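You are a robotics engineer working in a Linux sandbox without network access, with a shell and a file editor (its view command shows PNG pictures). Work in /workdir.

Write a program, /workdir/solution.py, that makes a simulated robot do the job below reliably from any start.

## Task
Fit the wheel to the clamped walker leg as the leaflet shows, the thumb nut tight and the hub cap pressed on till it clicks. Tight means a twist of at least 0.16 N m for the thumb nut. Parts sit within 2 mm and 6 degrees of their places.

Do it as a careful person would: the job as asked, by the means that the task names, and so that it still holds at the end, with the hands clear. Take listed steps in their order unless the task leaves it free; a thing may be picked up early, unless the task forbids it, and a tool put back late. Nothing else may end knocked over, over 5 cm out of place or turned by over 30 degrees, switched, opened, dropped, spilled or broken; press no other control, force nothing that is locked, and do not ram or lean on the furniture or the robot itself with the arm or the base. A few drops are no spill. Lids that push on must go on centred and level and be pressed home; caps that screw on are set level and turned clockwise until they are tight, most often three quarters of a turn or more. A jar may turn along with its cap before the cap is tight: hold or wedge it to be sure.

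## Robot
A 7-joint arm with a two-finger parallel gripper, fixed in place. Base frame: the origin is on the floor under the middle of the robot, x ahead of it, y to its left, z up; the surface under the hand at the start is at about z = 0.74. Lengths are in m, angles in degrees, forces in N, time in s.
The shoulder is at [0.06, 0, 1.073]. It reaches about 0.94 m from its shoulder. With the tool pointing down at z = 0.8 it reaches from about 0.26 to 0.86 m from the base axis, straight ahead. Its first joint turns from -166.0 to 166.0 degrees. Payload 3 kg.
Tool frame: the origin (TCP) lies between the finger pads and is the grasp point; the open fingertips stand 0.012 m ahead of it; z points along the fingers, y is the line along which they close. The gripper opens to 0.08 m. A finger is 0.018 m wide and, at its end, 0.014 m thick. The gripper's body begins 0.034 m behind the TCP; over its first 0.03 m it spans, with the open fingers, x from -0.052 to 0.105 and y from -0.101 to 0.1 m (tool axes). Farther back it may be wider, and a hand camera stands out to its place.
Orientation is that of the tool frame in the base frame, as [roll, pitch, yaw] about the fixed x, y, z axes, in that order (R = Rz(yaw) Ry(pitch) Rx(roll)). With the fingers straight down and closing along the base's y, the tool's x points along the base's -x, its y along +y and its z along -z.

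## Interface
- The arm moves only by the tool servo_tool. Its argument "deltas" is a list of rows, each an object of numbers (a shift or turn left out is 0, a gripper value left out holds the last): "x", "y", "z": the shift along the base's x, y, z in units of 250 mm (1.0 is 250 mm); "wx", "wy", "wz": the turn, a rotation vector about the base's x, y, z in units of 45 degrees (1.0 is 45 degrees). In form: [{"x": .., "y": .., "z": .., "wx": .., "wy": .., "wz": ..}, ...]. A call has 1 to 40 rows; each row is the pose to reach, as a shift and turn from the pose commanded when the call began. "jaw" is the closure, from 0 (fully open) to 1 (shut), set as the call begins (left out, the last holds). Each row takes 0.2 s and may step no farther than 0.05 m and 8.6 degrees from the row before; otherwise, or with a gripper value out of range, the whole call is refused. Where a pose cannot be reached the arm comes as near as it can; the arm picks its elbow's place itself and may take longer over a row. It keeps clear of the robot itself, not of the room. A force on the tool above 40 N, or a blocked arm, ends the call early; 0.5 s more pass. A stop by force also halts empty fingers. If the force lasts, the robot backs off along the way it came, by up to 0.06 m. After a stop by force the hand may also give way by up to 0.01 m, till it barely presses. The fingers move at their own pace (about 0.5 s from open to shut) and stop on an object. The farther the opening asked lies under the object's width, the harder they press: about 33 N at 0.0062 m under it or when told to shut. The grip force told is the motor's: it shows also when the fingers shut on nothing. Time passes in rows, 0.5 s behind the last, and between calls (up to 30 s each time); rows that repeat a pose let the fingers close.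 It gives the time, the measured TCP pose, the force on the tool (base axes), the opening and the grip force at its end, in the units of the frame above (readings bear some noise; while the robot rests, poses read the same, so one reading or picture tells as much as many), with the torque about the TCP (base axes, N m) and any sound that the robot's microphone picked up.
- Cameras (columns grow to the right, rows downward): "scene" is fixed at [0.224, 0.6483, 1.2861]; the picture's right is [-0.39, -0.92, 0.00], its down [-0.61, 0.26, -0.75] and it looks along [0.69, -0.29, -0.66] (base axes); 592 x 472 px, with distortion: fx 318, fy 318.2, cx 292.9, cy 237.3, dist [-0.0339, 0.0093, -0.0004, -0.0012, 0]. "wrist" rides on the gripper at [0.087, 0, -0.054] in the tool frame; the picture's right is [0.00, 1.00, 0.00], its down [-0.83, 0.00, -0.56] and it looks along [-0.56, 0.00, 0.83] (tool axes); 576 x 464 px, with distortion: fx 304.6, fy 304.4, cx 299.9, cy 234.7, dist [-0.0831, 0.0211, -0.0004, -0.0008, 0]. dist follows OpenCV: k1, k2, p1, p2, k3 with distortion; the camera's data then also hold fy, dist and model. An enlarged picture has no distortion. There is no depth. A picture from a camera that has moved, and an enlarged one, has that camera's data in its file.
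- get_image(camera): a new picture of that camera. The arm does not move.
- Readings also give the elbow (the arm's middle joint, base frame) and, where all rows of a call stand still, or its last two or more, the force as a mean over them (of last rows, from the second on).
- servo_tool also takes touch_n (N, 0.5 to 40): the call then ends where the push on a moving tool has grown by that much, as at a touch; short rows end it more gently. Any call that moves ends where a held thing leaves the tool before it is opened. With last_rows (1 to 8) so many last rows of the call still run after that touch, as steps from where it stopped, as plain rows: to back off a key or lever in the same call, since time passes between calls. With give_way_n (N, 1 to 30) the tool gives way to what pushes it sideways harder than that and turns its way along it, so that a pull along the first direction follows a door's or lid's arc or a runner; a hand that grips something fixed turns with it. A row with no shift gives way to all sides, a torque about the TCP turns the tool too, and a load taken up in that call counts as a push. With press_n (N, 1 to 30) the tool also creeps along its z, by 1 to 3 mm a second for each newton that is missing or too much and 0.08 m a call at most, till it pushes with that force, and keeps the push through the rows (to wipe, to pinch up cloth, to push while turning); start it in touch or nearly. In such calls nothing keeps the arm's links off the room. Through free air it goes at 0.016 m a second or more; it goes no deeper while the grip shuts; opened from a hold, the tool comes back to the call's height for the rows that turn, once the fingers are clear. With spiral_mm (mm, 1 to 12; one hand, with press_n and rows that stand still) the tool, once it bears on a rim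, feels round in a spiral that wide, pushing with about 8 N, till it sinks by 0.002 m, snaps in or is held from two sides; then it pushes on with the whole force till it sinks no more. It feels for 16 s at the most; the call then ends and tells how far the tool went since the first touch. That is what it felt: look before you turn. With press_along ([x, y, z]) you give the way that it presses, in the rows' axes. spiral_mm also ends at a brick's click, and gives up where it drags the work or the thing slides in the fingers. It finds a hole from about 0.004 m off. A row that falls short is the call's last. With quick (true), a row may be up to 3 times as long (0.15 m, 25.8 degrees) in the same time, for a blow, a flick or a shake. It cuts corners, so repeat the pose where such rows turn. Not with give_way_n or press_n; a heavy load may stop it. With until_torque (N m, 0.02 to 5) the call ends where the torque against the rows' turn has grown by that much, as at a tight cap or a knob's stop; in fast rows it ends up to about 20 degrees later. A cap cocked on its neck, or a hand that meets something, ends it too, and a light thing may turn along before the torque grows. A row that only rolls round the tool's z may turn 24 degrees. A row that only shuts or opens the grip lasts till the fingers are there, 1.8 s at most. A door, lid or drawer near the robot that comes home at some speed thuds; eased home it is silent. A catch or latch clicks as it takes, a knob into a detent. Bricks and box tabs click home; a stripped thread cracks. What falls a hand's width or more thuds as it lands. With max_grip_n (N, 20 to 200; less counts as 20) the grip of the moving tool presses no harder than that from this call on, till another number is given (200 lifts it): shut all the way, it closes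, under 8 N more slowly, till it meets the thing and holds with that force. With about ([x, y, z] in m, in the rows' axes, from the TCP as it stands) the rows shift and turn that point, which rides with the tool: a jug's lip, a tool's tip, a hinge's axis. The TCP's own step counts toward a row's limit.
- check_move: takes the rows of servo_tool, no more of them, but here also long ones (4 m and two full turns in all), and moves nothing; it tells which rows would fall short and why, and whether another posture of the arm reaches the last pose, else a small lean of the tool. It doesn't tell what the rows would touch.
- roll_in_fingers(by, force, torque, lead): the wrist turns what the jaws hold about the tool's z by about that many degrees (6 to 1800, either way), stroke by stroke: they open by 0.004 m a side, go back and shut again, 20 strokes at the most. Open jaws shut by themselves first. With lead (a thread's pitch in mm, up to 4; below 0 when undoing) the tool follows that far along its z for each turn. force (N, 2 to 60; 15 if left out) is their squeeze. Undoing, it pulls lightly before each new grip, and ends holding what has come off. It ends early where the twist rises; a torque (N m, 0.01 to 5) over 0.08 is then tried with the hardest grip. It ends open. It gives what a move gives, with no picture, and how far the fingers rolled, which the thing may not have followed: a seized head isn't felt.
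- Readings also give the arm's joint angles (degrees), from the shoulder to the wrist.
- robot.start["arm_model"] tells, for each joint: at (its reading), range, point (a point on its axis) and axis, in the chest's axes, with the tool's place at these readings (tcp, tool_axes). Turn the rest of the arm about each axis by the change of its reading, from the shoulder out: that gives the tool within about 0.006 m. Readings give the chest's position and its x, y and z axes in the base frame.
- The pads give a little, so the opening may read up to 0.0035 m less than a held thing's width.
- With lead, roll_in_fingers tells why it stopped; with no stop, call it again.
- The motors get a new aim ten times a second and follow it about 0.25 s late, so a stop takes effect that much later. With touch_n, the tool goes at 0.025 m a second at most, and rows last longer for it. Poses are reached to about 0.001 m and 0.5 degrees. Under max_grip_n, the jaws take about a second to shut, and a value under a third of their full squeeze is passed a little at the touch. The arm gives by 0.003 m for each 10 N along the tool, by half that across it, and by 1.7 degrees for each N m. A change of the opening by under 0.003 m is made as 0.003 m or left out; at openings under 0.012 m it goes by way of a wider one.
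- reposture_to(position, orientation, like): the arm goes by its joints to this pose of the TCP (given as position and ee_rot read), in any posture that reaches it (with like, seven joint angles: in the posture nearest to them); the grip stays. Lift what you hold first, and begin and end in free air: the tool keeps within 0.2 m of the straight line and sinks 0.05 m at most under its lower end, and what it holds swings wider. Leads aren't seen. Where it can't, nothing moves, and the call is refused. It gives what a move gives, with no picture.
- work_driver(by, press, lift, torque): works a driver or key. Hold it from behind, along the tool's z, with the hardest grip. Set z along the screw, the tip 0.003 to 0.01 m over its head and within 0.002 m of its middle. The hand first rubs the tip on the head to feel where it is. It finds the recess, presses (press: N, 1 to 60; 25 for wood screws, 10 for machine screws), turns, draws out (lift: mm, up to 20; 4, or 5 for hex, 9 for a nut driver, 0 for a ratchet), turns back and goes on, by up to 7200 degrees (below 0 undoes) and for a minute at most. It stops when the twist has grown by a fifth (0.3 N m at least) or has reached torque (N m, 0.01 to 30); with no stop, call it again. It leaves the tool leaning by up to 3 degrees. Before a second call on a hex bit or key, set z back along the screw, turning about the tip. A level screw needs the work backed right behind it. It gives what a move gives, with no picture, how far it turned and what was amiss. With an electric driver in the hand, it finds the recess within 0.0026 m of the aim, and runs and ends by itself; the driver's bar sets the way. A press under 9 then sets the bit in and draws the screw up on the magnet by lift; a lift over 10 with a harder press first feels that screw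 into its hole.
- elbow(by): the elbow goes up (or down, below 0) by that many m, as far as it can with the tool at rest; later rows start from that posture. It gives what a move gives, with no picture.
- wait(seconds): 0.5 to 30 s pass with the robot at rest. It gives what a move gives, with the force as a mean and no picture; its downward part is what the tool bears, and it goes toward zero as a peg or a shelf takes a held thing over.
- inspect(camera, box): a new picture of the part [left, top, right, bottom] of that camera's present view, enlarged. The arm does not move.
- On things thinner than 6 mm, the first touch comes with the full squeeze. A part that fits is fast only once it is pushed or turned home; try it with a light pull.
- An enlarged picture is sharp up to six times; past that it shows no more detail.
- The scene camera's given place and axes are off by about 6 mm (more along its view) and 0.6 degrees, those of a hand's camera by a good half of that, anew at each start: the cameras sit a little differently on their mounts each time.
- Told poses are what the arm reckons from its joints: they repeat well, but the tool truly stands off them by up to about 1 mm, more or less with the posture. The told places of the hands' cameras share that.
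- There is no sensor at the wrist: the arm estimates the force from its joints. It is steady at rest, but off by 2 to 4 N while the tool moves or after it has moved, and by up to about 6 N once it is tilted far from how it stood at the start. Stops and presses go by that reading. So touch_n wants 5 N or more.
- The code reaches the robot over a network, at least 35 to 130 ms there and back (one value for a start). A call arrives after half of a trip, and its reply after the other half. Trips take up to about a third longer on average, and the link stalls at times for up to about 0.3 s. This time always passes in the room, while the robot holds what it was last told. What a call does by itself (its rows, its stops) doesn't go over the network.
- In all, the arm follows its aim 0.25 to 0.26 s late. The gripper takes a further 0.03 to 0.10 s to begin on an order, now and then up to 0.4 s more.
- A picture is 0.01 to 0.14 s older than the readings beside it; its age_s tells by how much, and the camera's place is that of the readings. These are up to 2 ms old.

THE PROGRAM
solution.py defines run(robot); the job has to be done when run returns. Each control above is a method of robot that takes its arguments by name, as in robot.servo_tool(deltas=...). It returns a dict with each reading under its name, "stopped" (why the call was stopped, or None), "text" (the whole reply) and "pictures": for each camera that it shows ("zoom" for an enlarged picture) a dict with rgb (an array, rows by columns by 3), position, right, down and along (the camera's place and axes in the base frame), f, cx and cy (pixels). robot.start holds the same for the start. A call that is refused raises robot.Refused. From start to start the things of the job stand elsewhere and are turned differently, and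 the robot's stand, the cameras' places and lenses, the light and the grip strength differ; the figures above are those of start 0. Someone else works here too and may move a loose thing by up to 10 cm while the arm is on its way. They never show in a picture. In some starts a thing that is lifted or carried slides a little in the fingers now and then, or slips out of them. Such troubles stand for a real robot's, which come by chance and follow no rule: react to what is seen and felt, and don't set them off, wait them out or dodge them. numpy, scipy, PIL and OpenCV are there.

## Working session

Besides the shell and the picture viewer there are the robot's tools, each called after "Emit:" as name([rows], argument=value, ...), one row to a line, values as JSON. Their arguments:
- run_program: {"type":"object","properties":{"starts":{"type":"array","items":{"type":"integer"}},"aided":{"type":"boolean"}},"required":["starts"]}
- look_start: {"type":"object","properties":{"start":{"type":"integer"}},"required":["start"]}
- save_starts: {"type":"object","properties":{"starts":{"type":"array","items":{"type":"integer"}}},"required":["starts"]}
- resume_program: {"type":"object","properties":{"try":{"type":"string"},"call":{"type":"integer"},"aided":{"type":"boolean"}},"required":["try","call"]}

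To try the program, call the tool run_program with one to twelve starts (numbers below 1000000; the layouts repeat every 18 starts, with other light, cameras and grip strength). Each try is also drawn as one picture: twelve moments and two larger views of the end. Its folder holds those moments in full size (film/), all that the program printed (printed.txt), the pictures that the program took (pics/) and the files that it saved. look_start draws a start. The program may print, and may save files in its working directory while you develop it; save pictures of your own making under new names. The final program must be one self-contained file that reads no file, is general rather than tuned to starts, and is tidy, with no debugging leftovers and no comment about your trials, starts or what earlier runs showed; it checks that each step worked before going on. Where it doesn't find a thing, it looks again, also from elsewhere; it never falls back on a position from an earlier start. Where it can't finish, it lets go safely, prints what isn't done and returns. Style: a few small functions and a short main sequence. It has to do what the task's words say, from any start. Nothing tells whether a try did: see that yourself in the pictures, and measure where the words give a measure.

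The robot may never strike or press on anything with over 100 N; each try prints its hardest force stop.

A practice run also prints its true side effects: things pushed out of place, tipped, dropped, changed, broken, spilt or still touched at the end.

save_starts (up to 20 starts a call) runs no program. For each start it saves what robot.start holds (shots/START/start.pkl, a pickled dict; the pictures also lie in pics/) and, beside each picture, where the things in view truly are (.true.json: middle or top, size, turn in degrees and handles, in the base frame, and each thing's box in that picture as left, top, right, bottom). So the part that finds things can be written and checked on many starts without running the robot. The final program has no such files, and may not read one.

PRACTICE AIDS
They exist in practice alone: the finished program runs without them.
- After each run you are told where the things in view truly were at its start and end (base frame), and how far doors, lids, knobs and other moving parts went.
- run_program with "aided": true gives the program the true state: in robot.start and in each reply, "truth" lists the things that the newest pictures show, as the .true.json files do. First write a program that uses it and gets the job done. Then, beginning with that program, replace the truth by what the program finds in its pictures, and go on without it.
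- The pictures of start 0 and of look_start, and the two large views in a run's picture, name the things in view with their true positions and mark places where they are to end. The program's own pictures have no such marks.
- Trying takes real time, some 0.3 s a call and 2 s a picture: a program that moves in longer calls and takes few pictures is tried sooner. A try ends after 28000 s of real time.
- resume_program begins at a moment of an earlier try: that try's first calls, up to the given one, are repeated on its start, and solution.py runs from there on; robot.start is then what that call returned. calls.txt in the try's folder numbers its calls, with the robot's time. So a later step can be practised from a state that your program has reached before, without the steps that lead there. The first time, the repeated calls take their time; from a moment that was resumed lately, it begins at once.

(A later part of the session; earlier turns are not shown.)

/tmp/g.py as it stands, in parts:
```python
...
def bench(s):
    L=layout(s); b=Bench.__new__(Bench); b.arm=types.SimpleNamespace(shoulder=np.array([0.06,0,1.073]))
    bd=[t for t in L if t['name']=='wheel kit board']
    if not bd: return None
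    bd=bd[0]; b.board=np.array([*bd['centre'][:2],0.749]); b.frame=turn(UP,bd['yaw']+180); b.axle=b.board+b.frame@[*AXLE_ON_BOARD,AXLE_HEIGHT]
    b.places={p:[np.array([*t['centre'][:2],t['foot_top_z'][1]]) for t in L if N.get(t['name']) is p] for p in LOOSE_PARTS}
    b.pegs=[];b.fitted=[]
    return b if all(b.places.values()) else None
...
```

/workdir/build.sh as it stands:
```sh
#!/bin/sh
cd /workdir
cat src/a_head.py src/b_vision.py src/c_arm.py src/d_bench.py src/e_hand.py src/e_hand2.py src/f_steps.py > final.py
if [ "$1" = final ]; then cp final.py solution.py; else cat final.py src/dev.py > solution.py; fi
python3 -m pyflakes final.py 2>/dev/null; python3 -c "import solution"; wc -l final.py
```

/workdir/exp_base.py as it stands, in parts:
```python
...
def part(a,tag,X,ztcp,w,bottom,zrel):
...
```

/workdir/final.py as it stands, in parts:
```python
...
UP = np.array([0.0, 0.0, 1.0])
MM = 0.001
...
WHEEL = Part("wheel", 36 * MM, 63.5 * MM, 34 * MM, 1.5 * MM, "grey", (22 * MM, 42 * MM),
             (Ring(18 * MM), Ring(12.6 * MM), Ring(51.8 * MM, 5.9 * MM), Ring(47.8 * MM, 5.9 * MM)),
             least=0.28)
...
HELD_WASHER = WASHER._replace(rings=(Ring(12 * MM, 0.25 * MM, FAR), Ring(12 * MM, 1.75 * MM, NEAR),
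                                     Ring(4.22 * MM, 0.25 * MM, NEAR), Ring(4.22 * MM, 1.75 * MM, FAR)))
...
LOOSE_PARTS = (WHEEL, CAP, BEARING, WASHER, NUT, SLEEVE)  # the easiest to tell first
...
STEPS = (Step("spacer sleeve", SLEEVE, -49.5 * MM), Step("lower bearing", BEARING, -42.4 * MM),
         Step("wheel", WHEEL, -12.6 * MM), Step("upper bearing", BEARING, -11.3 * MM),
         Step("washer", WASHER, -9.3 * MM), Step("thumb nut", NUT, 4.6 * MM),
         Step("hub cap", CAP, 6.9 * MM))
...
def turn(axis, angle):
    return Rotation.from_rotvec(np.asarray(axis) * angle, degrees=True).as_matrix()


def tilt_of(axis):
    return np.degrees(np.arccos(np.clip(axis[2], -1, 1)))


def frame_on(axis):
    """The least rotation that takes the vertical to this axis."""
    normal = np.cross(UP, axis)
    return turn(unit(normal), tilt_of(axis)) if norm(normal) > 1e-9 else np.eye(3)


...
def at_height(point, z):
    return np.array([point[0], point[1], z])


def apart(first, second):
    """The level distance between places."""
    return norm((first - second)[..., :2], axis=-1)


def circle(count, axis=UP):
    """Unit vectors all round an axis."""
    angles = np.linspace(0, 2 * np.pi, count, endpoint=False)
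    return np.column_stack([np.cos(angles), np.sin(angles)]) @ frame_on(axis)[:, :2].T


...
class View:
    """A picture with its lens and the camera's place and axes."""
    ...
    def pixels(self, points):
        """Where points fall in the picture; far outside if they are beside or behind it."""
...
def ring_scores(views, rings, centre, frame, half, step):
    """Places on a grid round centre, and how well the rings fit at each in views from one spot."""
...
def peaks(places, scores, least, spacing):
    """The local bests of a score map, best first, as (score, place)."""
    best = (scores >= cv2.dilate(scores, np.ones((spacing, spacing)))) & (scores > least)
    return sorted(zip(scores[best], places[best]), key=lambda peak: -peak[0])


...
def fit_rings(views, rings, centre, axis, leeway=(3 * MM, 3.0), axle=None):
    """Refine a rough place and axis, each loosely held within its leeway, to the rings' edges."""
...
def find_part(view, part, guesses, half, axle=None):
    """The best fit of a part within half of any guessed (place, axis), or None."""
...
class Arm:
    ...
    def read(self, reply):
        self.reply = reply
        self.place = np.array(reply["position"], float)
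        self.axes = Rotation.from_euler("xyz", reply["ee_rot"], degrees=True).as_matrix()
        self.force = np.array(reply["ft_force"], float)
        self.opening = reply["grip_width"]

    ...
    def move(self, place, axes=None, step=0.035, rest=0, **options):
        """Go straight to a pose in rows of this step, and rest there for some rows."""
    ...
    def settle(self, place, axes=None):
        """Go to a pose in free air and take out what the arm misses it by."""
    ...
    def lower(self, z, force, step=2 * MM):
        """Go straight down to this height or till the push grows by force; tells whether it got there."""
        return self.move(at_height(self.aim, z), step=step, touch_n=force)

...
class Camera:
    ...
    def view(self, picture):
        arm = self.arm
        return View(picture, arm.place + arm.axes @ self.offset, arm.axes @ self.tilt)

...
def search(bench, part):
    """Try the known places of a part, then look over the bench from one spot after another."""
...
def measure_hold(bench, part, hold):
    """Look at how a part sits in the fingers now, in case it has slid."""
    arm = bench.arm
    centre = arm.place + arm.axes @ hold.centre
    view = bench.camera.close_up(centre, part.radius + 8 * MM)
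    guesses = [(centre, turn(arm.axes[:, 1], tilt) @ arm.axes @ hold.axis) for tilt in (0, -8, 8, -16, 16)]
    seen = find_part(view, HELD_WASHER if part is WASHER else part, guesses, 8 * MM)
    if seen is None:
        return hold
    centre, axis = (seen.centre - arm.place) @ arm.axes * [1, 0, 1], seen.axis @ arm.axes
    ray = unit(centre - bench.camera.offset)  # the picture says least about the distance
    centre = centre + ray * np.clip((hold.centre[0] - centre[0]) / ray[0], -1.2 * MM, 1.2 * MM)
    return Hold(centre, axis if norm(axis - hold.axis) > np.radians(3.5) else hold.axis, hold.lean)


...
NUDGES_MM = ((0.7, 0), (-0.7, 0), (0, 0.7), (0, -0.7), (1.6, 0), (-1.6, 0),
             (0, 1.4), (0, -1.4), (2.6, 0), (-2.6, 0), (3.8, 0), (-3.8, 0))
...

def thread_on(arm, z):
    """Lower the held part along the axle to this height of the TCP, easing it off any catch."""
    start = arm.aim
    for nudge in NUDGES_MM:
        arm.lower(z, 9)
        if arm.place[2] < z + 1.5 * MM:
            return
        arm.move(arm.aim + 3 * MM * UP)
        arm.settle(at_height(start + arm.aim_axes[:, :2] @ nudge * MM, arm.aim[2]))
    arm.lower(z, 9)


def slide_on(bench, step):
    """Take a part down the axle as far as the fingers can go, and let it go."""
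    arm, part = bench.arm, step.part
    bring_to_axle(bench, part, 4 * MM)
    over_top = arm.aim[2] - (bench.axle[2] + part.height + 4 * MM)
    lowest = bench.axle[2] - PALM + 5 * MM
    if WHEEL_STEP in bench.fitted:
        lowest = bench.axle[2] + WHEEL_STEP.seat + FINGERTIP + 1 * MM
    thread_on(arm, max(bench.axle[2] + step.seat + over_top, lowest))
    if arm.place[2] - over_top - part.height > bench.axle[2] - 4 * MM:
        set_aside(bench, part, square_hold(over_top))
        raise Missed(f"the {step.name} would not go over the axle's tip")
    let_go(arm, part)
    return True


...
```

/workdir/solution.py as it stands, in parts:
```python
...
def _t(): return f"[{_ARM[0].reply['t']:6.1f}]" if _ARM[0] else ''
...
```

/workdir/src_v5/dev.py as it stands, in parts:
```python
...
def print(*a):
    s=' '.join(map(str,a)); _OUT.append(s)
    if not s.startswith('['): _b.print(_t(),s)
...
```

```bash
cd /workdir && cat pics.py; grep -B2 "measure_hold  wheel" runs/054_start7021/trace.txt | cut -c1-200; grep -h "measure_hold  wheel" runs/04[1-9]*/trace.txt runs/05*/trace.txt | cut -c30-140
```

```text
import sys,pickle,cv2,numpy as np
L=pickle.load(open(f'runs/{sys.argv[1]}/log.pkl','rb'))
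ims=[]
for i in map(int,sys.argv[3:]):
    im=cv2.imdecode(L[i]['pic']['rgb'],1)[...,::-1].copy()
    cv2.putText(im,f"{i} {L[i]['tag']}",(5,18),0,.55,(0,255,255),1); ims.append(cv2.resize(im,(480,387)))
c=int(sys.argv[2])
while len(ims)%c: ims.append(ims[0]*0)
cv2.imwrite('/tmp/m.png',np.vstack([np.hstack(ims[i:i+c]) for i in range(0,len(ims),c)]))
[ 151.8] look_closely  wheel [0.3941 0.6604 0.7828] -> S([0.3934 0.6594 0.7834] tilt 0.1 q0.72) 
[ 163.2]    seen S([0.5088 0.4901 0.9131] tilt 1.2 q0.29) pic 27
[ 163.2] measure_hold  wheel H([-0.1 -0.   1.6] ax [0.1 0.1] lean 0) -> H([5.  0.  1.2] ax [0.1 0.1] lean 0) 
H([-0.7 -0.   1.6] ax [ 0.1 -0.4] lean 0) -> H([-0.7 -0.   2. ] ax [ 0.1 -0.4] lean 0) 
H([0.3 0.  1.5] ax [-0.1  0.2] lean 0) -> H([0.3 0.  1.2] ax [-0.1  0.2] lean 0) 
H([-0.4  0.   1.8] ax [ 0.  -0.1] lean 0) -> H([-0.4  0.   1. ] ax [ 0.  -0.1] lean 0) 
H([0.4 0.  1.8] ax [-7.8  0.1] lean 8) -> H([0.4 0.  1.7] ax [-7.8  0.1] lean 8) 
H([-0.5 -0.   0.7] ax [-0.1  0. ] lean 0) -> H([-0.5 -0.   0.6] ax [-0.1  0. ] lean 0) 
H([-0.2 -0.   1.6] ax [-0.2  0.4] lean 0) -> H([-0.2  0.   1.5] ax [-0.2  0.4] lean 0) 
H([-0.2  0.   1.5] ax [-8.2  0. ] lean 8) -> H([-0.2  0.   1.8] ax [-8.2  0. ] lean 8) 
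H([ 0.2 -0.   1.9] ax [ 0. -0.] lean 0) -> H([ 0.2 -0.   1. ] ax [ 0. -0.] lean 0) 
H([0.2 0.  1.2] ax [0.2 0.2] lean 0) -> H([ 0.2 -0.   1. ] ax [0.2 0.2] lean 0) 
H([ 0.1 -0.   1.5] ax [ 0.3 -0.1] lean 0) -> H([0.1 0.  1. ] ax [ 0.3 -0.1] lean 0) 
H([-0.2 -0.   1.7] ax [0.2 0.1] lean 0) -> H([-0.2  0.   1.5] ax [0.2 0.1] lean 0) 
H([0.3 0.  2.2] ax [0. 0.] lean 0) -> H([0.3 0.  1.8] ax [0. 0.] lean 0) 
H([ 0.3 -0.   1.8] ax [-8.3 -0.2] lean 8) -> H([ 0.3 -0.   1.3] ax [-8.3 -0.2] lean 8) 
H([-0.  -0.   1.4] ax [-0.1 -0.3] lean 0) -> H([-0.   0.   1.3] ax [-0.1 -0.3] lean 0) 
H([ 0.2 -0.   1.7] ax [-7.9  0.1] lean 8) -> H([ 0.2 -0.   1. ] ax [-7.9  0.1] lean 8) 
H([0.1 0.  1.5] ax [-7.8  0.2] lean 8) -> H([0.1 0.  1.3] ax [-7.8  0.2] lean 8) 
H([0.2 0.  1. ] ax [-0.1 -0.2] lean 0) -> H([0.2 0.  0.9] ax [-0.1 -0.2] lean 0) 
H([ 0.9 -0.   1.1] ax [0.1 0.1] lean 0) -> H([ 0.9 -0.   0.5] ax [0.1 0.1] lean 0) 
H([0.4 0.  1.8] ax [-0.1  0.1] lean 0) -> H([ 0.4 -0.   1. ] ax [-0.1  0.1] lean 0) 
H([ 0.2 -0.   1.5] ax [0.  0.2] lean 0) -> H([ 0.2 -0.   1.5] ax [0.  0.2] lean 0) 
H([0.  0.  1.3] ax [-0.2 -0.2] lean 0) -> H([ 0.  -0.   0.8] ax [-0.2 -0.2] lean 0) 
H([0.3 0.  1.5] ax [ 0.2 -0. ] lean 0) -> H([0.3 0.  0.8] ax [ 0.2 -0. ] lean 0) 
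H([-0.2 -0.   1.6] ax [ 0.2 -0.1] lean 0) -> H([-0.2  0.   1.6] ax [ 0.2 -0.1] lean 0) 
H([ 0.  -0.   1.5] ax [-0.2  0.1] lean 0) -> H([ 0.  -0.   1.1] ax [-0.2  0.1] lean 0) 
H([0.3 0.  1.7] ax [0.3 0.1] lean 0) -> H([ 0.3 -0.   1.8] ax [0.3 0.1] lean 0) 
H([0.1 0.  1.8] ax [-7.6  0. ] lean 8) -> H([0.1 0.  1.7] ax [-7.6  0. ] lean 8) 
H([ 0.3 -0.   1.5] ax [-16.1   0.2] lean 16) -> H([0.3 0.  1.4] ax [-16.1   0.2] lean 16) 
H([0.  0.  1.1] ax [-8.   0.1] lean 8) -> H([0. 0. 1.] ax [-8.   0.1] lean 8) 
H([ 0.4 -0.   1. ] ax [-7.9  0.2] lean 8) -> H([ 0.4 -0.   0.7] ax [-7.9  0.2] lean 8) 
H([0.1 0.  1.1] ax [0.2 0.2] lean 0) -> H([ 0.1 -0.   1.3] ax [0.2 0.2] lean 0) 
H([ 0.2 -0.   1.6] ax [ 0.  -0.1] lean 0) -> H([ 0.2 -0.   1.5] ax [ 0.  -0.1] lean 0) 
H([-0.1 -0.   1.6] ax [0.1 0.1] lean 0) -> H([5.  0.  1.2] ax [0.1 0.1] lean 0) 
```

```bash
cd /workdir && cat > held1.py <<'EOF'
import sys,pickle,cv2,numpy as np,glob,re
from final import *
np.set_printoptions(precision=4,suppress=True)
def load(run,tag):
    L=pickle.load(open(f'{run}/log.pkl','rb'))
    for i,l in enumerate(L):
        if l['tag'].startswith(tag):
            pic=dict(l['pic']); pic['rgb']=cv2.imdecode(pic['rgb'],1)
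            yield i,l,View(pic,l['place'],l['axes'])
def draw(view,rings,c,ax,im,col,s):
    for r in rings:
        for p in view.pixels(c-r.depth*ax+r.radius*circle(90,ax)): cv2.circle(im,tuple(((p+.5)*s).astype(int).tolist()),1,col,-1)
if __name__=='__main__':
    for i,l,v in load('runs/054_start7021','measure_hold:wheel'):
        name,guesses,half,a,r=l['calls'][0]
        im=cv2.resize(v.rgb[...,::-1].copy(),None,fx=2,fy=2,interpolation=cv2.INTER_CUBIC)
        draw(v,WHEEL.rings,*guesses[0],im,(0,255,0),2); draw(v,WHEEL.rings,r[0],r[1],im,(0,0,255),2)
        cv2.imwrite('/tmp/m.png',im)
        print(guesses[0],r)
        for c,ax in guesses:
            f=peaks(*ring_scores([v],WHEEL.rings,c,frame_on(ax),half,0.5*MM),0.15,9)
            print(round(tilt_of(ax)),[(round(float(s),2),np.round((p-c)*1000,1)) for s,p in f[:3]])
            for s,p in f[:2]:
                ft=fit_rings([v],WHEEL.rings,p,ax); print('    ',np.round((ft.centre-c)*1000,1),round(tilt_of(ft.axis),1),round(ft.quality,2))
        ft=fit_rings([v],WHEEL.rings,*guesses[0]); print('from guess',np.round((ft.centre-c)*1000,1),round(tilt_of(ft.axis),1),round(ft.quality,2))
EOF
python3 held1.py; grep -h -B1 "measure_hold  wheel" runs/04[1-9]*/trace.txt runs/05*/trace.txt | grep -o "q0\...\|NOT SEEN" | sort | tr '\n' ' '
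```

```text
(array([0.5149, 0.4902, 0.912 ]), array([0.    , 0.0017, 1.    ])) (array([0.5088, 0.4901, 0.9131]), array([0.0204, 0.002 , 0.9998]), np.float64(0.28888888888888886))
0 [(0.46, array([-4.5,  0. ,  0. ])), (0.46, array([-1. , -2.5,  0. ])), (0.44, array([-1.,  2., -0.]))]
     [-6.2 -0.1  1.1] 1.2 0.29
     [-2.8 -2.3  1.4] 1.5 0.22
8 [(0.44, array([-0. , -0.5,  0. ])), (0.37, array([-7.9,  2.5, -1.1])), (0.35, array([-5.4, -2. , -0.8]))]
     [-0.6 -0.2  0.1] 8.4 0.2
     [-8.   2.3 -0.7] 7.5 0.19
8 [(0.43, array([-6.4,  0. ,  0.9])), (0.36, array([-2. ,  0. ,  0.3])), (0.28, array([ 5.4, -0. , -0.8]))]
     [-6.4  0.2  0.8] 8.7 0.22
     [ 0.3  0.2 -1.3] 6.9 0.19
16 [(0.39, array([ 0.5, -0.5,  0.1])), (0.33, array([-5.8, -0.5, -1.7])), (0.29, array([-3.8, -3.5, -1.1]))]
     [ 0.3 -0.2  0. ] 16.9 0.2
     [-5.1 -0.4 -2.2] 16.7 0.21
16 [(0.28, array([-7.7,  0.5,  2.2])), (0.25, array([-4.3,  0. ,  1.2])), (0.24, array([ 4.8, -2.5, -1.4]))]
     [-7.5  0.5  2. ] 16.2 0.16
     [-5.3  0.2  1.8] 15.6 0.17
from guess [-1.4 -0.2  0.9] 0.2 0.22
NOT SEEN q0.29 q0.37 q0.37 q0.38 q0.40 q0.40 q0.40 q0.40 q0.41 q0.41 q0.42 q0.42 q0.42 q0.43 q0.43 q0.43 q0.43 q0.44 q0.44 q0.44 q0.45 q0.45 q0.45 q0.46 q0.47 q0.47 q0.47 q0.47 q0.47 q0.47 q0.48 
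```

View /tmp/m.png

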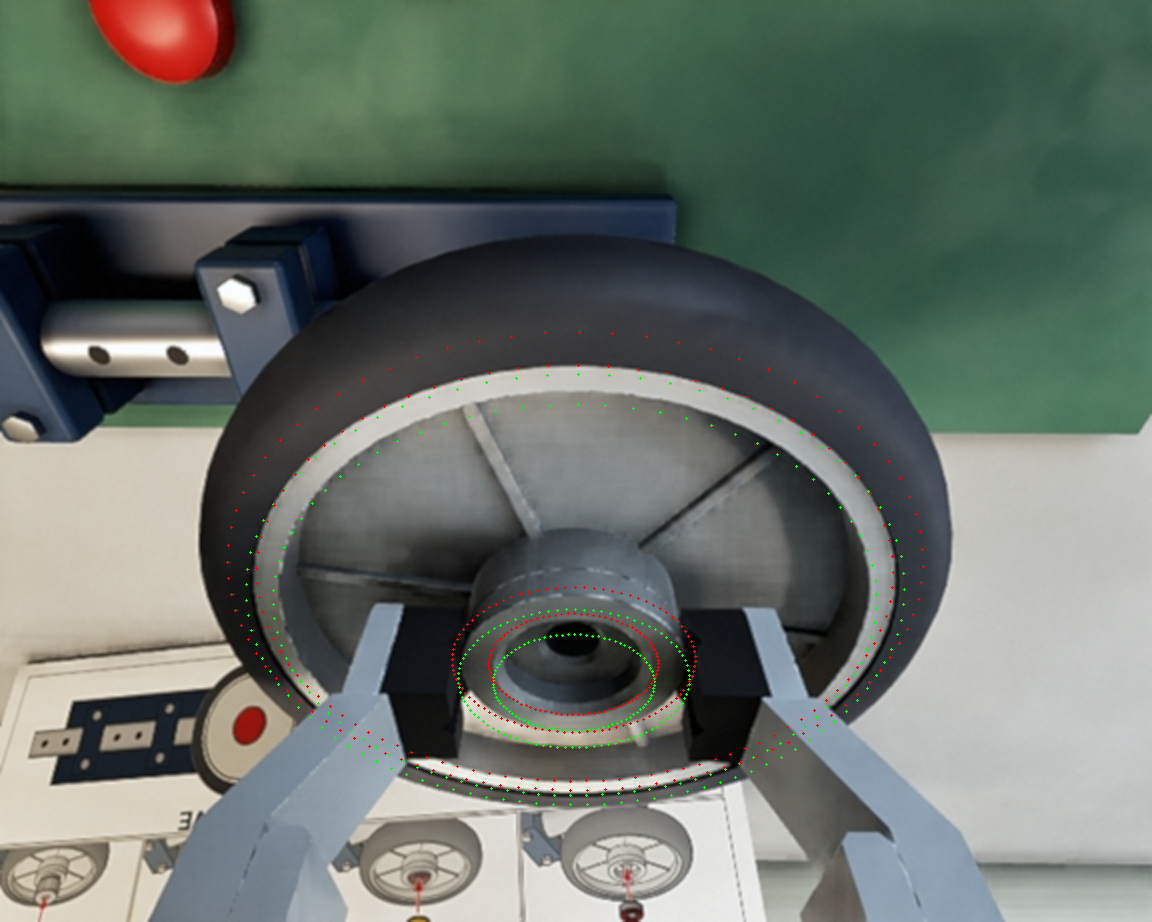

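```bash
cd /workdir && cat > held2.py <<'EOF'
from held1 import *
for i,l,v in load('runs/054_start7021','measure_hold:wheel'):
    name,guesses,half,a,r=l['calls'][0]
    c,ax=guesses[0]
    for d in (0,2,3,4,5,6,8):
        s=find_part(v,WHEEL._replace(least=0.1),[(c-d*MM*UP,ax)],8*MM)
        print(d,np.round((s.centre-c)@l['R']*1000,1),round(tilt_of(s.axis),1),round(s.quality,2))
EOF
python3 held2.py
cat > /tmp/slides.py <<'EOF'
import re,glob,numpy as np
n=0
for f in sorted(glob.glob('/workdir/runs/*/trace.txt')):
    T=open(f).read().split('\n')
    for i,l in enumerate(T):
        m=re.search(r'measure_hold\s+(.*?) H\(\[([^\]]*)\] ax \[([^\]]*)\].*?H\(\[([^\]]*)\] ax \[([^\]]*)\]',l)
        if not m: continue
        n+=1
        a,aa,b,bb=[np.array(m.group(k).split(),float) for k in (2,3,4,5)]
        if np.linalg.norm(a-b)>2.0 or np.linalg.norm(aa-bb)>3 or 'NOT SEEN' in T[i-1]:
            print(f.split('/')[-2],m.group(1),np.round(b-a,1),np.round(bb-aa,1),T[i-1][-22:])
print(n)
EOF
python3 /tmp/slides.py | tail -70
```

```text
0 [ 6.2 -0.1 -1.1] 1.2 0.29
2 [-0.  -0.2  2.6] 0.2 0.46
3 [-0.  -0.1  2.7] 0.3 0.44
4 [-0.  -0.2  2.7] 0.3 0.44
5 [-7.9  3.5  4.6] 0.4 0.22
6 [-6.6 -0.3  6.8] 1.6 0.29
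8 [-7.   0.   8.2] 0.0 0.34
013_start0 wheel [0. 0. 0.] [0. 0.] sure_hold:wheel pic 30
013_start13 wheel [0. 0. 0.] [0. 0.] sure_hold:wheel pic 40
016_start12 wheel [0. 0. 0.] [0. 0.] sure_hold:wheel pic 43
016_start2 washer [-0.7  0.  -0.2] [0.3 3.1] tilt 3.1 q0.69) pic 35
016_start6 thumb nut [0. 0. 0.] [0. 0.] _hold:thumb nut pic 40
016_start9 washer [-0.1  0.   0.3] [7.7 4.7] tilt 9.1 q0.46) pic 36
017_start114 hub cap [ 0.   0.  -2.2] [0. 0.] tilt 1.5 q0.56) pic 43
017_start131 hub cap [ 3.4  0.  -0.4] [ 5.6 -2.4] tilt 5.7 q0.42) pic 28
018_start200 wheel [0. 0. 0.] [0. 0.] sure_hold:wheel pic 37
018_start204 washer [ 0.  -0.  -0.2] [0.  8.3] tilt 8.3 q0.59) pic 36
018_start206 bearing [0.  0.  2.2] [0. 0.] tilt 1.4 q0.97) pic 25
023_start12 hub cap [ 0.   0.  -0.8] [-8.  -0.7] tilt 8.0 q0.42) pic 55
023_start7 hub cap [0. 0. 0.] [0. 0.] re_hold:hub cap pic 55
023_start9 washer [ 0.  -0.  -1.4] [-0.2 -4.7] tilt 4.6 q0.56) pic 82
025_start7 bearing [0. 0. 0.] [0. 0.] re_hold:bearing pic 96
026_start7 spacer sleeve [0. 0. 0.] [0. 0.] d:spacer sleeve pic 30
029_start3019 hub cap [0. 0. 0.] [0. 0.] re_hold:hub cap pic 28
032_start3019 washer [0. 0. 0.] [0. 0.] sure_hold:washer pic 8
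033_start3019 washer [0. 0. 0.] [0. 0.] ure_hold:washer pic 28
037_start3019 washer [0. 0. 0.] [0. 0.] sure_hold:washer pic 8
039_start4011 thumb nut [ 0.  -0.   3.1] [0. 0.] tilt 0.2 q0.62) pic 30
041_start4012 bearing [ 0.   0.  -0.7] [-2.2 -3.3] tilt 4.0 q1.00) pic 30
041_start4015 hub cap [ 0.  0. -2.] [0. 0.] tilt 2.4 q0.52) pic 40
051_start2 washer [ 0. -0. -1.] [0.3 3.6] ilt 3.4 q0.82) pic 173
051_start2 hub cap [0. 0. 0.] [0. 0.] e_hold:hub cap pic 325
051_start9 hub cap [0. 0. 0.] [0. 0.] re_hold:hub cap pic 94
051_start9 hub cap [0. 0. 0.] [0. 0.] e_hold:hub cap pic 339
052_start6000 wheel [0. 0. 0.] [0. 0.] sure_hold:wheel pic 29
052_start6008 washer [ 0.   0.  -0.6] [-11.3  -0.2] ilt 11.5 q0.56) pic 43
052_start6009 washer [ 0.  -0.   0.1] [0.6 5.3] tilt 5.2 q0.61) pic 37
054_start7021 wheel [ 5.1  0.  -0.4] [0. 0.] tilt 1.2 q0.29) pic 27
730
```

```bash
cd /workdir && nproc && cat > held3.py <<'EOF'
from held1 import *
from multiprocessing import Pool
import time
cv2.setNumThreads(1)
PARTS={p.name:p for p in LOOSE_PARTS}; PARTS['washer']=HELD_WASHER
def old(c,ax,R): return [(c,turn(R[:,1],t)@ax) for t in (0,-8,8,-16,16)]
def newA(c,ax,R): return [(c+d*MM*R[:,2],turn(R[:,1],t)@ax) for d,t in product((0,2,4,6),(0,-8,8,-16,16))]
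def newB(c,ax,R): return [(c+d*MM*R[:,2],turn(R[:,1],t)@ax) for d,t in [(0,0),(1.5,0),(3,0),(4.5,0),(6,0),(0,-8),(0,8),(0,-16),(0,16)]]
def job(run):
    out=[]
    for i,l,v in load(run,'measure_hold'):
        name,guesses,half,a,r=l['calls'][0]; part=PARTS[name]; c,ax=guesses[0]; R=l['R']
        for slide in (0,1.5,3,5):
            for k,g in (('old',old),('A',newA),('B',newB)):
                t=time.process_time()
                s=find_part(v,part,g(c-slide*MM*R[:,2],ax,R),8*MM)
                out.append((run,i,name,slide,k,None if s is None else ((s.centre-c)@R*1000,np.degrees(norm(s.axis-ax)),s.quality),time.process_time()-t))
    return out
if __name__=='__main__':
    runs=sorted(glob.glob('runs/052_*')+glob.glob('runs/054_*')+glob.glob('runs/041_*'))
    with Pool() as p: res=sum(p.map(job,runs,1),[])
    pickle.dump(res,open('/tmp/held3.pkl','wb'))
    for name in PARTS:
        for k in ('old','A','B'):
            line=f'{name:14s} {k:4s}'
            for slide in (0,1.5,3,5):
                rs=[r for r in res if r[2]==name and r[3]==slide and r[4]==k]
                none=sum(r[5] is None for r in rs); bad=sum(r[5] is not None and (abs(r[5][0][0])>2.0 or r[5][1]>6) for r in rs)
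                line+=f' | s{slide}: none {none:2d} bad {bad:2d}/{len(rs)}'
            print(line, 'cpu',round(np.mean([r[6] for r in rs]),2))
EOF
OMP_NUM_THREADS=1 OPENBLAS_NUM_THREADS=1 timeout 570 python3 held3.py
```

```text
2
```

```bash
cd /workdir && sed -i "s#runs=sorted(.*#runs=sorted(glob.glob('runs/052_*'))[::2]+['runs/054_start7021','runs/039_start4011']#; s/for slide in (0,1.5,3,5)/for slide in (0,2.5,5)/g" held3.py && OMP_NUM_THREADS=1 OPENBLAS_NUM_THREADS=1 timeout 1500 python3 held3.py
```

```text
wheel          old  | s0: none  1 bad  1/8 | s2.5: none  6 bad  1/8 | s5: none  4 bad  4/8 cpu 1.88
wheel          A    | s0: none  0 bad  0/8 | s2.5: none  0 bad  0/8 | s5: none  0 bad  0/8 cpu 4.66
wheel          B    | s0: none  0 bad  0/8 | s2.5: none  0 bad  0/8 | s5: none  0 bad  0/8 cpu 2.51
hub cap        old  | s0: none  0 bad  0/12 | s2.5: none  0 bad  0/12 | s5: none  5 bad  7/12 cpu 0.74
hub cap        A    | s0: none  0 bad  0/12 | s2.5: none  0 bad  0/12 | s5: none  0 bad  0/12 cpu 1.64
hub cap        B    | s0: none  0 bad  0/12 | s2.5: none  0 bad  0/12 | s5: none  0 bad  0/12 cpu 0.98
bearing        old  | s0: none  0 bad  0/16 | s2.5: none  0 bad  0/16 | s5: none 15 bad  1/16 cpu 0.72
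bearing        A    | s0: none  0 bad  0/16 | s2.5: none  0 bad  0/16 | s5: none  0 bad  0/16 cpu 1.26
bearing        B    | s0: none  0 bad  0/16 | s2.5: none  0 bad  0/16 | s5: none  0 bad  0/16 cpu 0.75
washer         old  | s0: none  0 bad  1/8 | s2.5: none  1 bad  0/8 | s5: none  1 bad  3/8 cpu 1.21
washer         A    | s0: none  0 bad  1/8 | s2.5: none  0 bad  1/8 | s5: none  0 bad  1/8 cpu 2.56
washer         B    | s0: none  0 bad  1/8 | s2.5: none  1 bad  0/8 | s5: none  1 bad  0/8 cpu 1.57
thumb nut      old  | s0: none  0 bad  0/9 | s2.5: none  0 bad  1/9 | s5: none  2 bad  5/9 cpu 0.68
thumb nut      A    | s0: none  0 bad  0/9 | s2.5: none  0 bad  0/9 | s5: none  0 bad  0/9 cpu 1.28
thumb nut      B    | s0: none  0 bad  0/9 | s2.5: none  0 bad  0/9 | s5: none  0 bad  0/9 cpu 0.78
spacer sleeve  old  | s0: none  0 bad  0/8 | s2.5: none  2 bad  2/8 | s5: none  1 bad  7/8 cpu 1.1
spacer sleeve  A    | s0: none  0 bad  0/8 | s2.5: none  0 bad  0/8 | s5: none  0 bad  0/8 cpu 2.23
spacer sleeve  B    | s0: none  0 bad  0/8 | s2.5: none  0 bad  0/8 | s5: none  0 bad  0/8 cpu 1.31
```

```bash
cd /workdir && python3 - <<'EOF'
import re
p='src/e_hand.py'; s=open(p).read()
old='''    guesses = [(centre, turn(arm.axes[:, 1], tilt) @ arm.axes @ hold.axis) for tilt in (0, -8, 8, -16, 16)]
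'''
new='''    guesses = [(centre - sunk * MM * UP, turn(arm.axes[:, 1], tilt) @ arm.axes @ hold.axis)
               for sunk, tilt in product((0, 2, 4, 6), (0, -8, 8, -16, 16))]
'''
assert old in s; open(p,'w').write(s.replace(old,new))
p='src/f_steps.py'; s=open(p).read()
old=s[s.index('def thread_on'):s.index('def slide_on')]
new='''def thread_on(arm, z):
    """Lower the held part along the axle to this height of the TCP, easing it off any catch."""
    best = tried = arm.aim
    nudges = list(NUDGES_MM)
    while not arm.lower(z, 9) and arm.place[2] > z + 1.5 * MM:
        if arm.place[2] < best[2] - 4 * MM:  # it went deeper, so feel on round this place
            best, nudges = at_height(tried, arm.place[2]), list(NUDGES_MM)
        if not nudges:
            return
        arm.move(arm.aim + 3 * MM * UP)
        tried = at_height(best + arm.aim_axes[:, :2] @ nudges.pop(0) * MM, arm.aim[2])
        arm.settle(tried)


'''
s=s.replace(old,new)
old='''    if arm.place[2] - over_top - part.height > bench.axle[2] - 4 * MM:
'''
new='''    if arm.place[2] - over_top > bench.axle[2] + min(part.height - 4 * MM, 3 * MM):  # it would tip off
'''
assert old in s; open(p,'w').write(s.replace(old,new))
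EOF
cat > src/offset_test.py <<'EOF'

# ---- development: misjudge the hold of each sliding part once
_mh0=measure_hold; _OFF=set(); _RNG=np.random.default_rng()
def measure_hold(bench,part,hold):
    h=_mh0(bench,part,hold)
    key=len(bench.fitted)
    if key in _OFF or key>4 or part is not STEPS[key].part or apart(bench.arm.place,bench.axle)>0.01: return h
    _OFF.add(key); e=_RNG.choice([-1,1])*_RNG.uniform(3.5,6.5)*MM if part is WHEEL else _RNG.uniform(-4,4)*MM
    print(_t(),'injected',e); _b.print(_t(),'OFFSET',part.name,round(e*1000,1))
    return h._replace(centre=h.centre+[e,0,0])
EOF
./build.sh && cat src/offset_test.py >> solution.py && python3 -c "import solution"; awk 'length>110' final.py
```

```text
1247 final.py
```

Emit:
run_program(starts=[7021,6000,6003,6007,6009,6004])

```text
start 7021: the program ran to its end; ended at 690 s after 405 calls; force stops 0; side effects: none; picture: runs/055_start7021/film.png
truly, at the start (base frame, m): spacer sleeve middle [0.332, 0.473, 0.756], turned -135.0 degrees; wheel bearing middle [0.355, 0.27, 0.759], turned -90.0 degrees; walker wheel middle [0.394, 0.659, 0.766], turned 139.0 degrees; wheel bearing middle [0.43, 0.27, 0.759], turned -90.0 degrees; brass washer middle [0.355, 0.345, 0.758], turned -90.0 degrees; thumb nut middle [0.4, 0.452, 0.755], turned 137.0 degrees; hub cap middle [0.425, 0.37, 0.757], turned -90.0 degrees; clamped walker leg middle [0.515, 0.382, 0.806], turned -90.0 degrees; wheel kit board middle [0.43, 0.47, 0.75], turned -90.0 degrees; day cup middle [0.51, 0.076, 0.755], turned -90.0 degrees; day cup middle [0.58, 0.097, 0.755], turned -90.0 degrees; timer battery middle [0.66, 0.083, 0.769], turned -90.0 degrees; day cup middle [0.51, 0.003, 0.755], turned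 -90.0 degrees; day cup middle [0.58, 0.025, 0.755], turned -90.0 degrees; walker wheel leaflet middle [0.814, 0.375, 0.873], turned -80.0 degrees; timer battery middle [0.66, 0.037, 0.769], turned -90.0 degrees
truly, at the end (base frame, m): walker wheel middle [0.517, 0.49, 0.834], turned 141.0 degrees; hub cap middle [0.517, 0.49, 0.868], turned -90.0 degrees; clamped walker leg middle [0.516, 0.382, 0.806], turned -90.0 degrees; wheel kit board middle [0.431, 0.47, 0.75], turned -90.0 degrees; walker wheel leaflet middle [0.814, 0.375, 0.873], turned -80.0 degrees
[  85.0] Another attempt is needed: the spacer sleeve is not in the fingers.
[ 122.8] OFFSET spacer sleeve -1.2
[ 155.4] OFFSET bearing -2.3
[ 197.8] OFFSET wheel 5.5
[ 312.4] OFFSET bearing 3.8
[ 381.8] Another attempt is needed: the washer is not in the fingers.
[ 412.7] OFFSET washer 1.8
[ 688.3] The wheel is fitted, the thumb nut is tight and the hub cap has clicked on.
[ 690.1] pictures 59 cpu 74.8 wall 605

start 6000: the program ran to its end; ended at 728 s after 437 calls; force stops 0; side effects: none; picture: runs/055_start6000/film.png
truly, at the start (base frame, m): spacer sleeve middle [0.38, 0.449, 0.756], turned -17.0 degrees; wheel bearing middle [0.405, 0.22, 0.759], turned -90.0 degrees; walker wheel middle [0.505, 0.608, 0.766], turned -136.0 degrees; wheel bearing middle [0.48, 0.22, 0.759], turned -90.0 degrees; brass washer middle [0.405, 0.295, 0.758], turned -90.0 degrees; thumb nut middle [0.444, 0.409, 0.755], turned 132.0 degrees; hub cap middle [0.47, 0.476, 0.757], turned 133.0 degrees
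truly, at the end (base frame, m): walker wheel middle [0.567, 0.441, 0.834], turned -136.0 degrees; hub cap middle [0.566, 0.441, 0.868], turned 134.0 degrees; clamped walker leg middle [0.566, 0.333, 0.806], turned -90.0 degrees; wheel kit board middle [0.481, 0.42, 0.75], turned -90.0 degrees; walker wheel leaflet middle [0.811, 0.351, 0.873], turned -74.0 degrees
[  89.3] OFFSET spacer sleeve -2.8
[ 149.0] OFFSET bearing 3.3
[ 242.3] OFFSET wheel 5.5
[ 344.2] OFFSET bearing -3.4
[ 438.4] OFFSET washer -2.8
[ 725.3] The wheel is fitted, the thumb nut is tight and the hub cap has clicked on.
[ 727.5] pictures 44 cpu 58.0 wall 620

start 6003: the program ran to its end; ended at 624 s after 350 calls; force stops 0; side effects: none; picture: runs/055_start6003/film.png
truly, at the start (base frame, m): spacer sleeve middle [0.433, 0.449, 0.756], turned -169.0 degrees; wheel bearing middle [0.555, 0.23, 0.759], turned -45.0 degrees; walker wheel middle [0.385, 0.562, 0.766], turned -67.0 degrees; wheel bearing middle [0.608, 0.283, 0.759], turned -45.0 degrees; brass washer middle [0.502, 0.283, 0.758], turned -45.0 degrees; thumb nut middle [0.426, 0.319, 0.755], turned 61.0 degrees; hub cap middle [0.489, 0.413, 0.757], turned -76.0 degrees; wheel kit board middle [0.467, 0.424, 0.75], turned -45.0 degrees; clamped walker leg middle [0.589, 0.422, 0.806], turned -45.0 degrees
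truly, at the end (base frame, m): walker wheel middle [0.511, 0.498, 0.834], turned -61.0 degrees; hub cap middle [0.512, 0.498, 0.868], turned -76.0 degrees; clamped walker leg middle [0.588, 0.422, 0.806], turned -45.0 degrees; wheel kit board middle [0.466, 0.424, 0.75], turned -45.0 degrees; walker wheel leaflet middle [0.698, 0.681, 0.873], turned -39.0 degrees
[  87.8] OFFSET spacer sleeve -0.1
[ 119.3] OFFSET bearing -3.4
[ 207.2] OFFSET wheel -5.5
[ 301.4] OFFSET bearing -2.2
[ 358.8] OFFSET washer -1.5
[ 622.2] The wheel is fitted, the thumb nut is tight and the hub cap has clicked on.
[ 624.3] pictures 44 cpu 57.0 wall 535

start 6007: the program ran to its end; ended at 674 s after 385 calls; force stops 0; side effects: none; picture: runs/055_start6007/film.png
truly, at the start (base frame, m): spacer sleeve middle [0.731, 0.102, 0.756], turned -27.0 degrees; wheel bearing middle [0.477, -0.025, 0.759], turned -135.0 degrees; walker wheel middle [0.844, 0.196, 0.766], turned -112.0 degrees; wheel bearing middle [0.53, -0.078, 0.759], turned -135.0 degrees; brass washer middle [0.53, 0.028, 0.758], turned -135.0 degrees; thumb nut middle [0.674, 0.109, 0.755], turned 135.0 degrees; hub cap middle [0.642, 0.071, 0.757], turned 136.0 degrees; wheel kit board middle [0.672, 0.063, 0.75], turned -135.0 degrees; clamped walker leg middle [0.67, -0.058, 0.806], turned -135.0 degrees
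truly, at the end (base frame, m): walker wheel middle [0.746, 0.017, 0.834], turned -121.0 degrees; hub cap middle [0.746, 0.018, 0.868], turned 136.0 degrees; clamped walker leg middle [0.67, -0.058, 0.806], turned -135.0 degrees; wheel kit board middle [0.672, 0.063, 0.75], turned -135.0 degrees; walker wheel leaflet middle [0.973, -0.147, 0.873], turned -152.0 degrees
[  92.1] OFFSET spacer sleeve 1.6
[ 130.8] OFFSET bearing -1.7
[ 160.9] Another attempt is needed: the hub cap is not in the fingers.
[ 227.4] OFFSET wheel -4.7
[ 286.2] OFFSET bearing 0.2
[ 315.5] OFFSET washer -2.3
[ 377.3] Another attempt is needed: the washer would not go over the axle's tip.
[ 671.7] The wheel is fitted, the thumb nut is tight and the hub cap has clicked on.
[ 673.8] pictures 63 cpu 84.1 wall 582

start 6009: the program ran to its end; ended at 667 s after 373 calls; force stops 0; side effects: none; picture: runs/055_start6009/film.png
truly, at the start (base frame, m): spacer sleeve middle [0.53, 0.406, 0.756], turned 19.0 degrees; wheel bearing middle [0.555, 0.22, 0.759], turned -90.0 degrees; walker wheel middle [0.525, 0.626, 0.766], turned -163.0 degrees; wheel bearing middle [0.63, 0.22, 0.759], turned -90.0 degrees; brass washer middle [0.555, 0.295, 0.758], turned -90.0 degrees; thumb nut middle [0.621, 0.427, 0.755], turned -167.0 degrees; hub cap middle [0.629, 0.488, 0.757], turned 141.0 degrees
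truly, at the end (base frame, m): walker wheel middle [0.714, 0.44, 0.834], turned -164.0 degrees; wheel bearing middle [0.715, 0.44, 0.849], turned -75.0 degrees; hub cap middle [0.715, 0.44, 0.868], turned 145.0 degrees; clamped walker leg middle [0.715, 0.333, 0.806], turned -90.0 degrees; wheel kit board middle [0.63, 0.42, 0.75], turned -90.0 degrees; walker wheel leaflet middle [0.994, 0.438, 0.873], turned -100.0 degrees
[  91.0] OFFSET spacer sleeve -3.1
[ 124.3] OFFSET bearing 3.5
[ 254.8] OFFSET wheel -3.7
[ 301.8] OFFSET bearing 3.2
[ 370.1] OFFSET washer -2.7
[ 664.7] The wheel is fitted, the thumb nut is tight and the hub cap has clicked on.
[ 666.7] pictures 48 cpu 59.7 wall 587

start 6004: the program ran to its end; ended at 546 s after 289 calls; force stops 0; side effects: none; picture: runs/055_start6004/film.png
truly, at the start (base frame, m): walker wheel middle [0.42, 0.622, 0.766], turned -109.0 degrees; wheel bearing middle [0.43, 0.22, 0.759], turned -90.0 degrees; thumb nut middle [0.402, 0.475, 0.755], turned 85.0 degrees; hub cap middle [0.425, 0.32, 0.757], turned -90.0 degrees; day cup middle [0.51, 0.026, 0.755], turned -90.0 degrees; day cup middle [0.51, -0.047, 0.755], turned -90.0 degrees; day cup middle [0.58, -0.025, 0.755], turned -90.0 degrees; day cup middle [0.58, 0.047, 0.755], turned -90.0 degrees; timer battery middle [0.66, -0.013, 0.769], turned -90.0 degrees; timer battery middle [0.66, 0.033, 0.769], turned -90.0 degrees; day cup middle [0.58, -0.097, 0.755], turned -90.0 degrees; day cup middle [0.51, -0.12, 0.755], turned -90.0 degrees; battery block middle [0.66, 0.01, 0.749], turned -90.0 degrees; day cup middle [0.653, -0.1, 0.755], turned -90.0 degrees; pill organizer base middle [0.597, -0.265, 0.762], turned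 -90.0 degrees; clamped walker leg middle [0.515, 0.333, 0.806], turned -90.0 degrees
truly, at the end (base frame, m): walker wheel middle [0.516, 0.44, 0.834], turned -105.0 degrees; hub cap middle [0.516, 0.44, 0.868], turned -90.0 degrees; clamped walker leg middle [0.516, 0.333, 0.806], turned -90.0 degrees; wheel kit board middle [0.43, 0.42, 0.75], turned -90.0 degrees; walker wheel leaflet middle [0.749, 0.498, 0.873], turned -92.0 degrees
[  89.1] OFFSET spacer sleeve 0.3
[ 122.4] OFFSET bearing -3.8
[ 175.8] OFFSET wheel 3.8
[ 228.7] OFFSET bearing 3.8
[ 283.2] OFFSET washer 1.7
[ 544.2] The wheel is fitted, the thumb nut is tight and the hub cap has clicked on.
[ 546.2] pictures 41 cpu 52.5 wall 480
```

```bash
cd /workdir && python3 - <<'EOF'
import re,glob,numpy as np
for f in sorted(glob.glob('runs/055_*/trace.txt')):
    n=0; F=0; out=[]; on=False
    for l in open(f):
        if 'injected' in l: on=True; n=0; F=0; e=float(l.split()[-1])*1000
        if on and 'touch' in l:
            v=np.array(re.findall(r'\[([^\]]*)\]',l)[-1].split(),float); n+=1; F=max(F,np.linalg.norm(v))
        if on and 'thread_on' in l: out.append(f'{e:+.1f}mm:{n}x,{F:.0f}N'); on=False
    print(f.split('/')[1],out)
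EOF
./build.sh final; awk 'length>110' final.py; rm -rf src_v6; cp -r src src_v6; cp solution.py src_v6/solution_built.py; sed -n '/^def thread_on/,/^def push_home/p' solution.py
```

```text
055_start6000 ['-2.8mm:6x,3N', '+3.3mm:9x,3N', '+5.5mm:15x,10N', '-3.4mm:11x,3N', '-2.8mm:6x,3N']
055_start6003 ['-0.1mm:0x,0N', '-3.4mm:6x,2N', '-5.5mm:13x,6N', '-2.2mm:4x,1N', '-1.5mm:0x,0N']
055_start6004 ['+0.3mm:0x,0N', '-3.8mm:6x,3N', '+3.8mm:3x,4N', '+3.8mm:5x,2N', '+1.7mm:0x,0N']
055_start6007 ['+1.6mm:2x,2N', '-1.7mm:0x,0N', '-4.7mm:6x,4N', '+0.2mm:1x,2N', '-2.3mm:8x,5N']
055_start6009 ['-3.1mm:0x,0N', '+3.5mm:10x,3N', '-3.7mm:2x,3N', '+3.2mm:5x,3N', '-2.7mm:4x,3N']
055_start7021 ['-1.2mm:0x,0N', '-2.3mm:2x,3N', '+5.5mm:14x,8N', '+3.8mm:9x,3N', '+1.8mm:4x,3N']
1247 final.py
def thread_on(arm, z):
    """Lower the held part along the axle to this height of the TCP, easing it off any catch."""
    best = tried = arm.aim
    nudges = list(NUDGES_MM)
    while not arm.lower(z, 9) and arm.place[2] > z + 1.5 * MM:
        if arm.place[2] < best[2] - 4 * MM:  # it went deeper, so feel on round this place
            best, nudges = at_height(tried, arm.place[2]), list(NUDGES_MM)
        if not nudges:
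            return
        arm.move(arm.aim + 3 * MM * UP)
        tried = at_height(best + arm.aim_axes[:, :2] @ nudges.pop(0) * MM, arm.aim[2])
        arm.settle(tried)


def slide_on(bench, step):
    """Take a part down the axle as far as the fingers can go, and let it go."""
    arm, part = bench.arm, step.part
    bring_to_axle(bench, part, 4 * MM)
    over_top = arm.aim[2] - (bench.axle[2] + part.height + 4 * MM)
    lowest = bench.axle[2] - PALM + 5 * MM
    if WHEEL_STEP in bench.fitted:
        lowest = bench.axle[2] + WHEEL_STEP.seat + FINGERTIP + 1 * MM
    thread_on(arm, max(bench.axle[2] + step.seat + over_top, lowest))
    if arm.place[2] - over_top > bench.axle[2] + min(part.height - 4 * MM, 3 * MM):  # it would tip off
        set_aside(bench, part, square_hold(over_top))
        raise Missed(f"the {step.name} would not go over the axle's tip")
    let_go(arm, part)
    return True


def push_home(bench, step, height):
```

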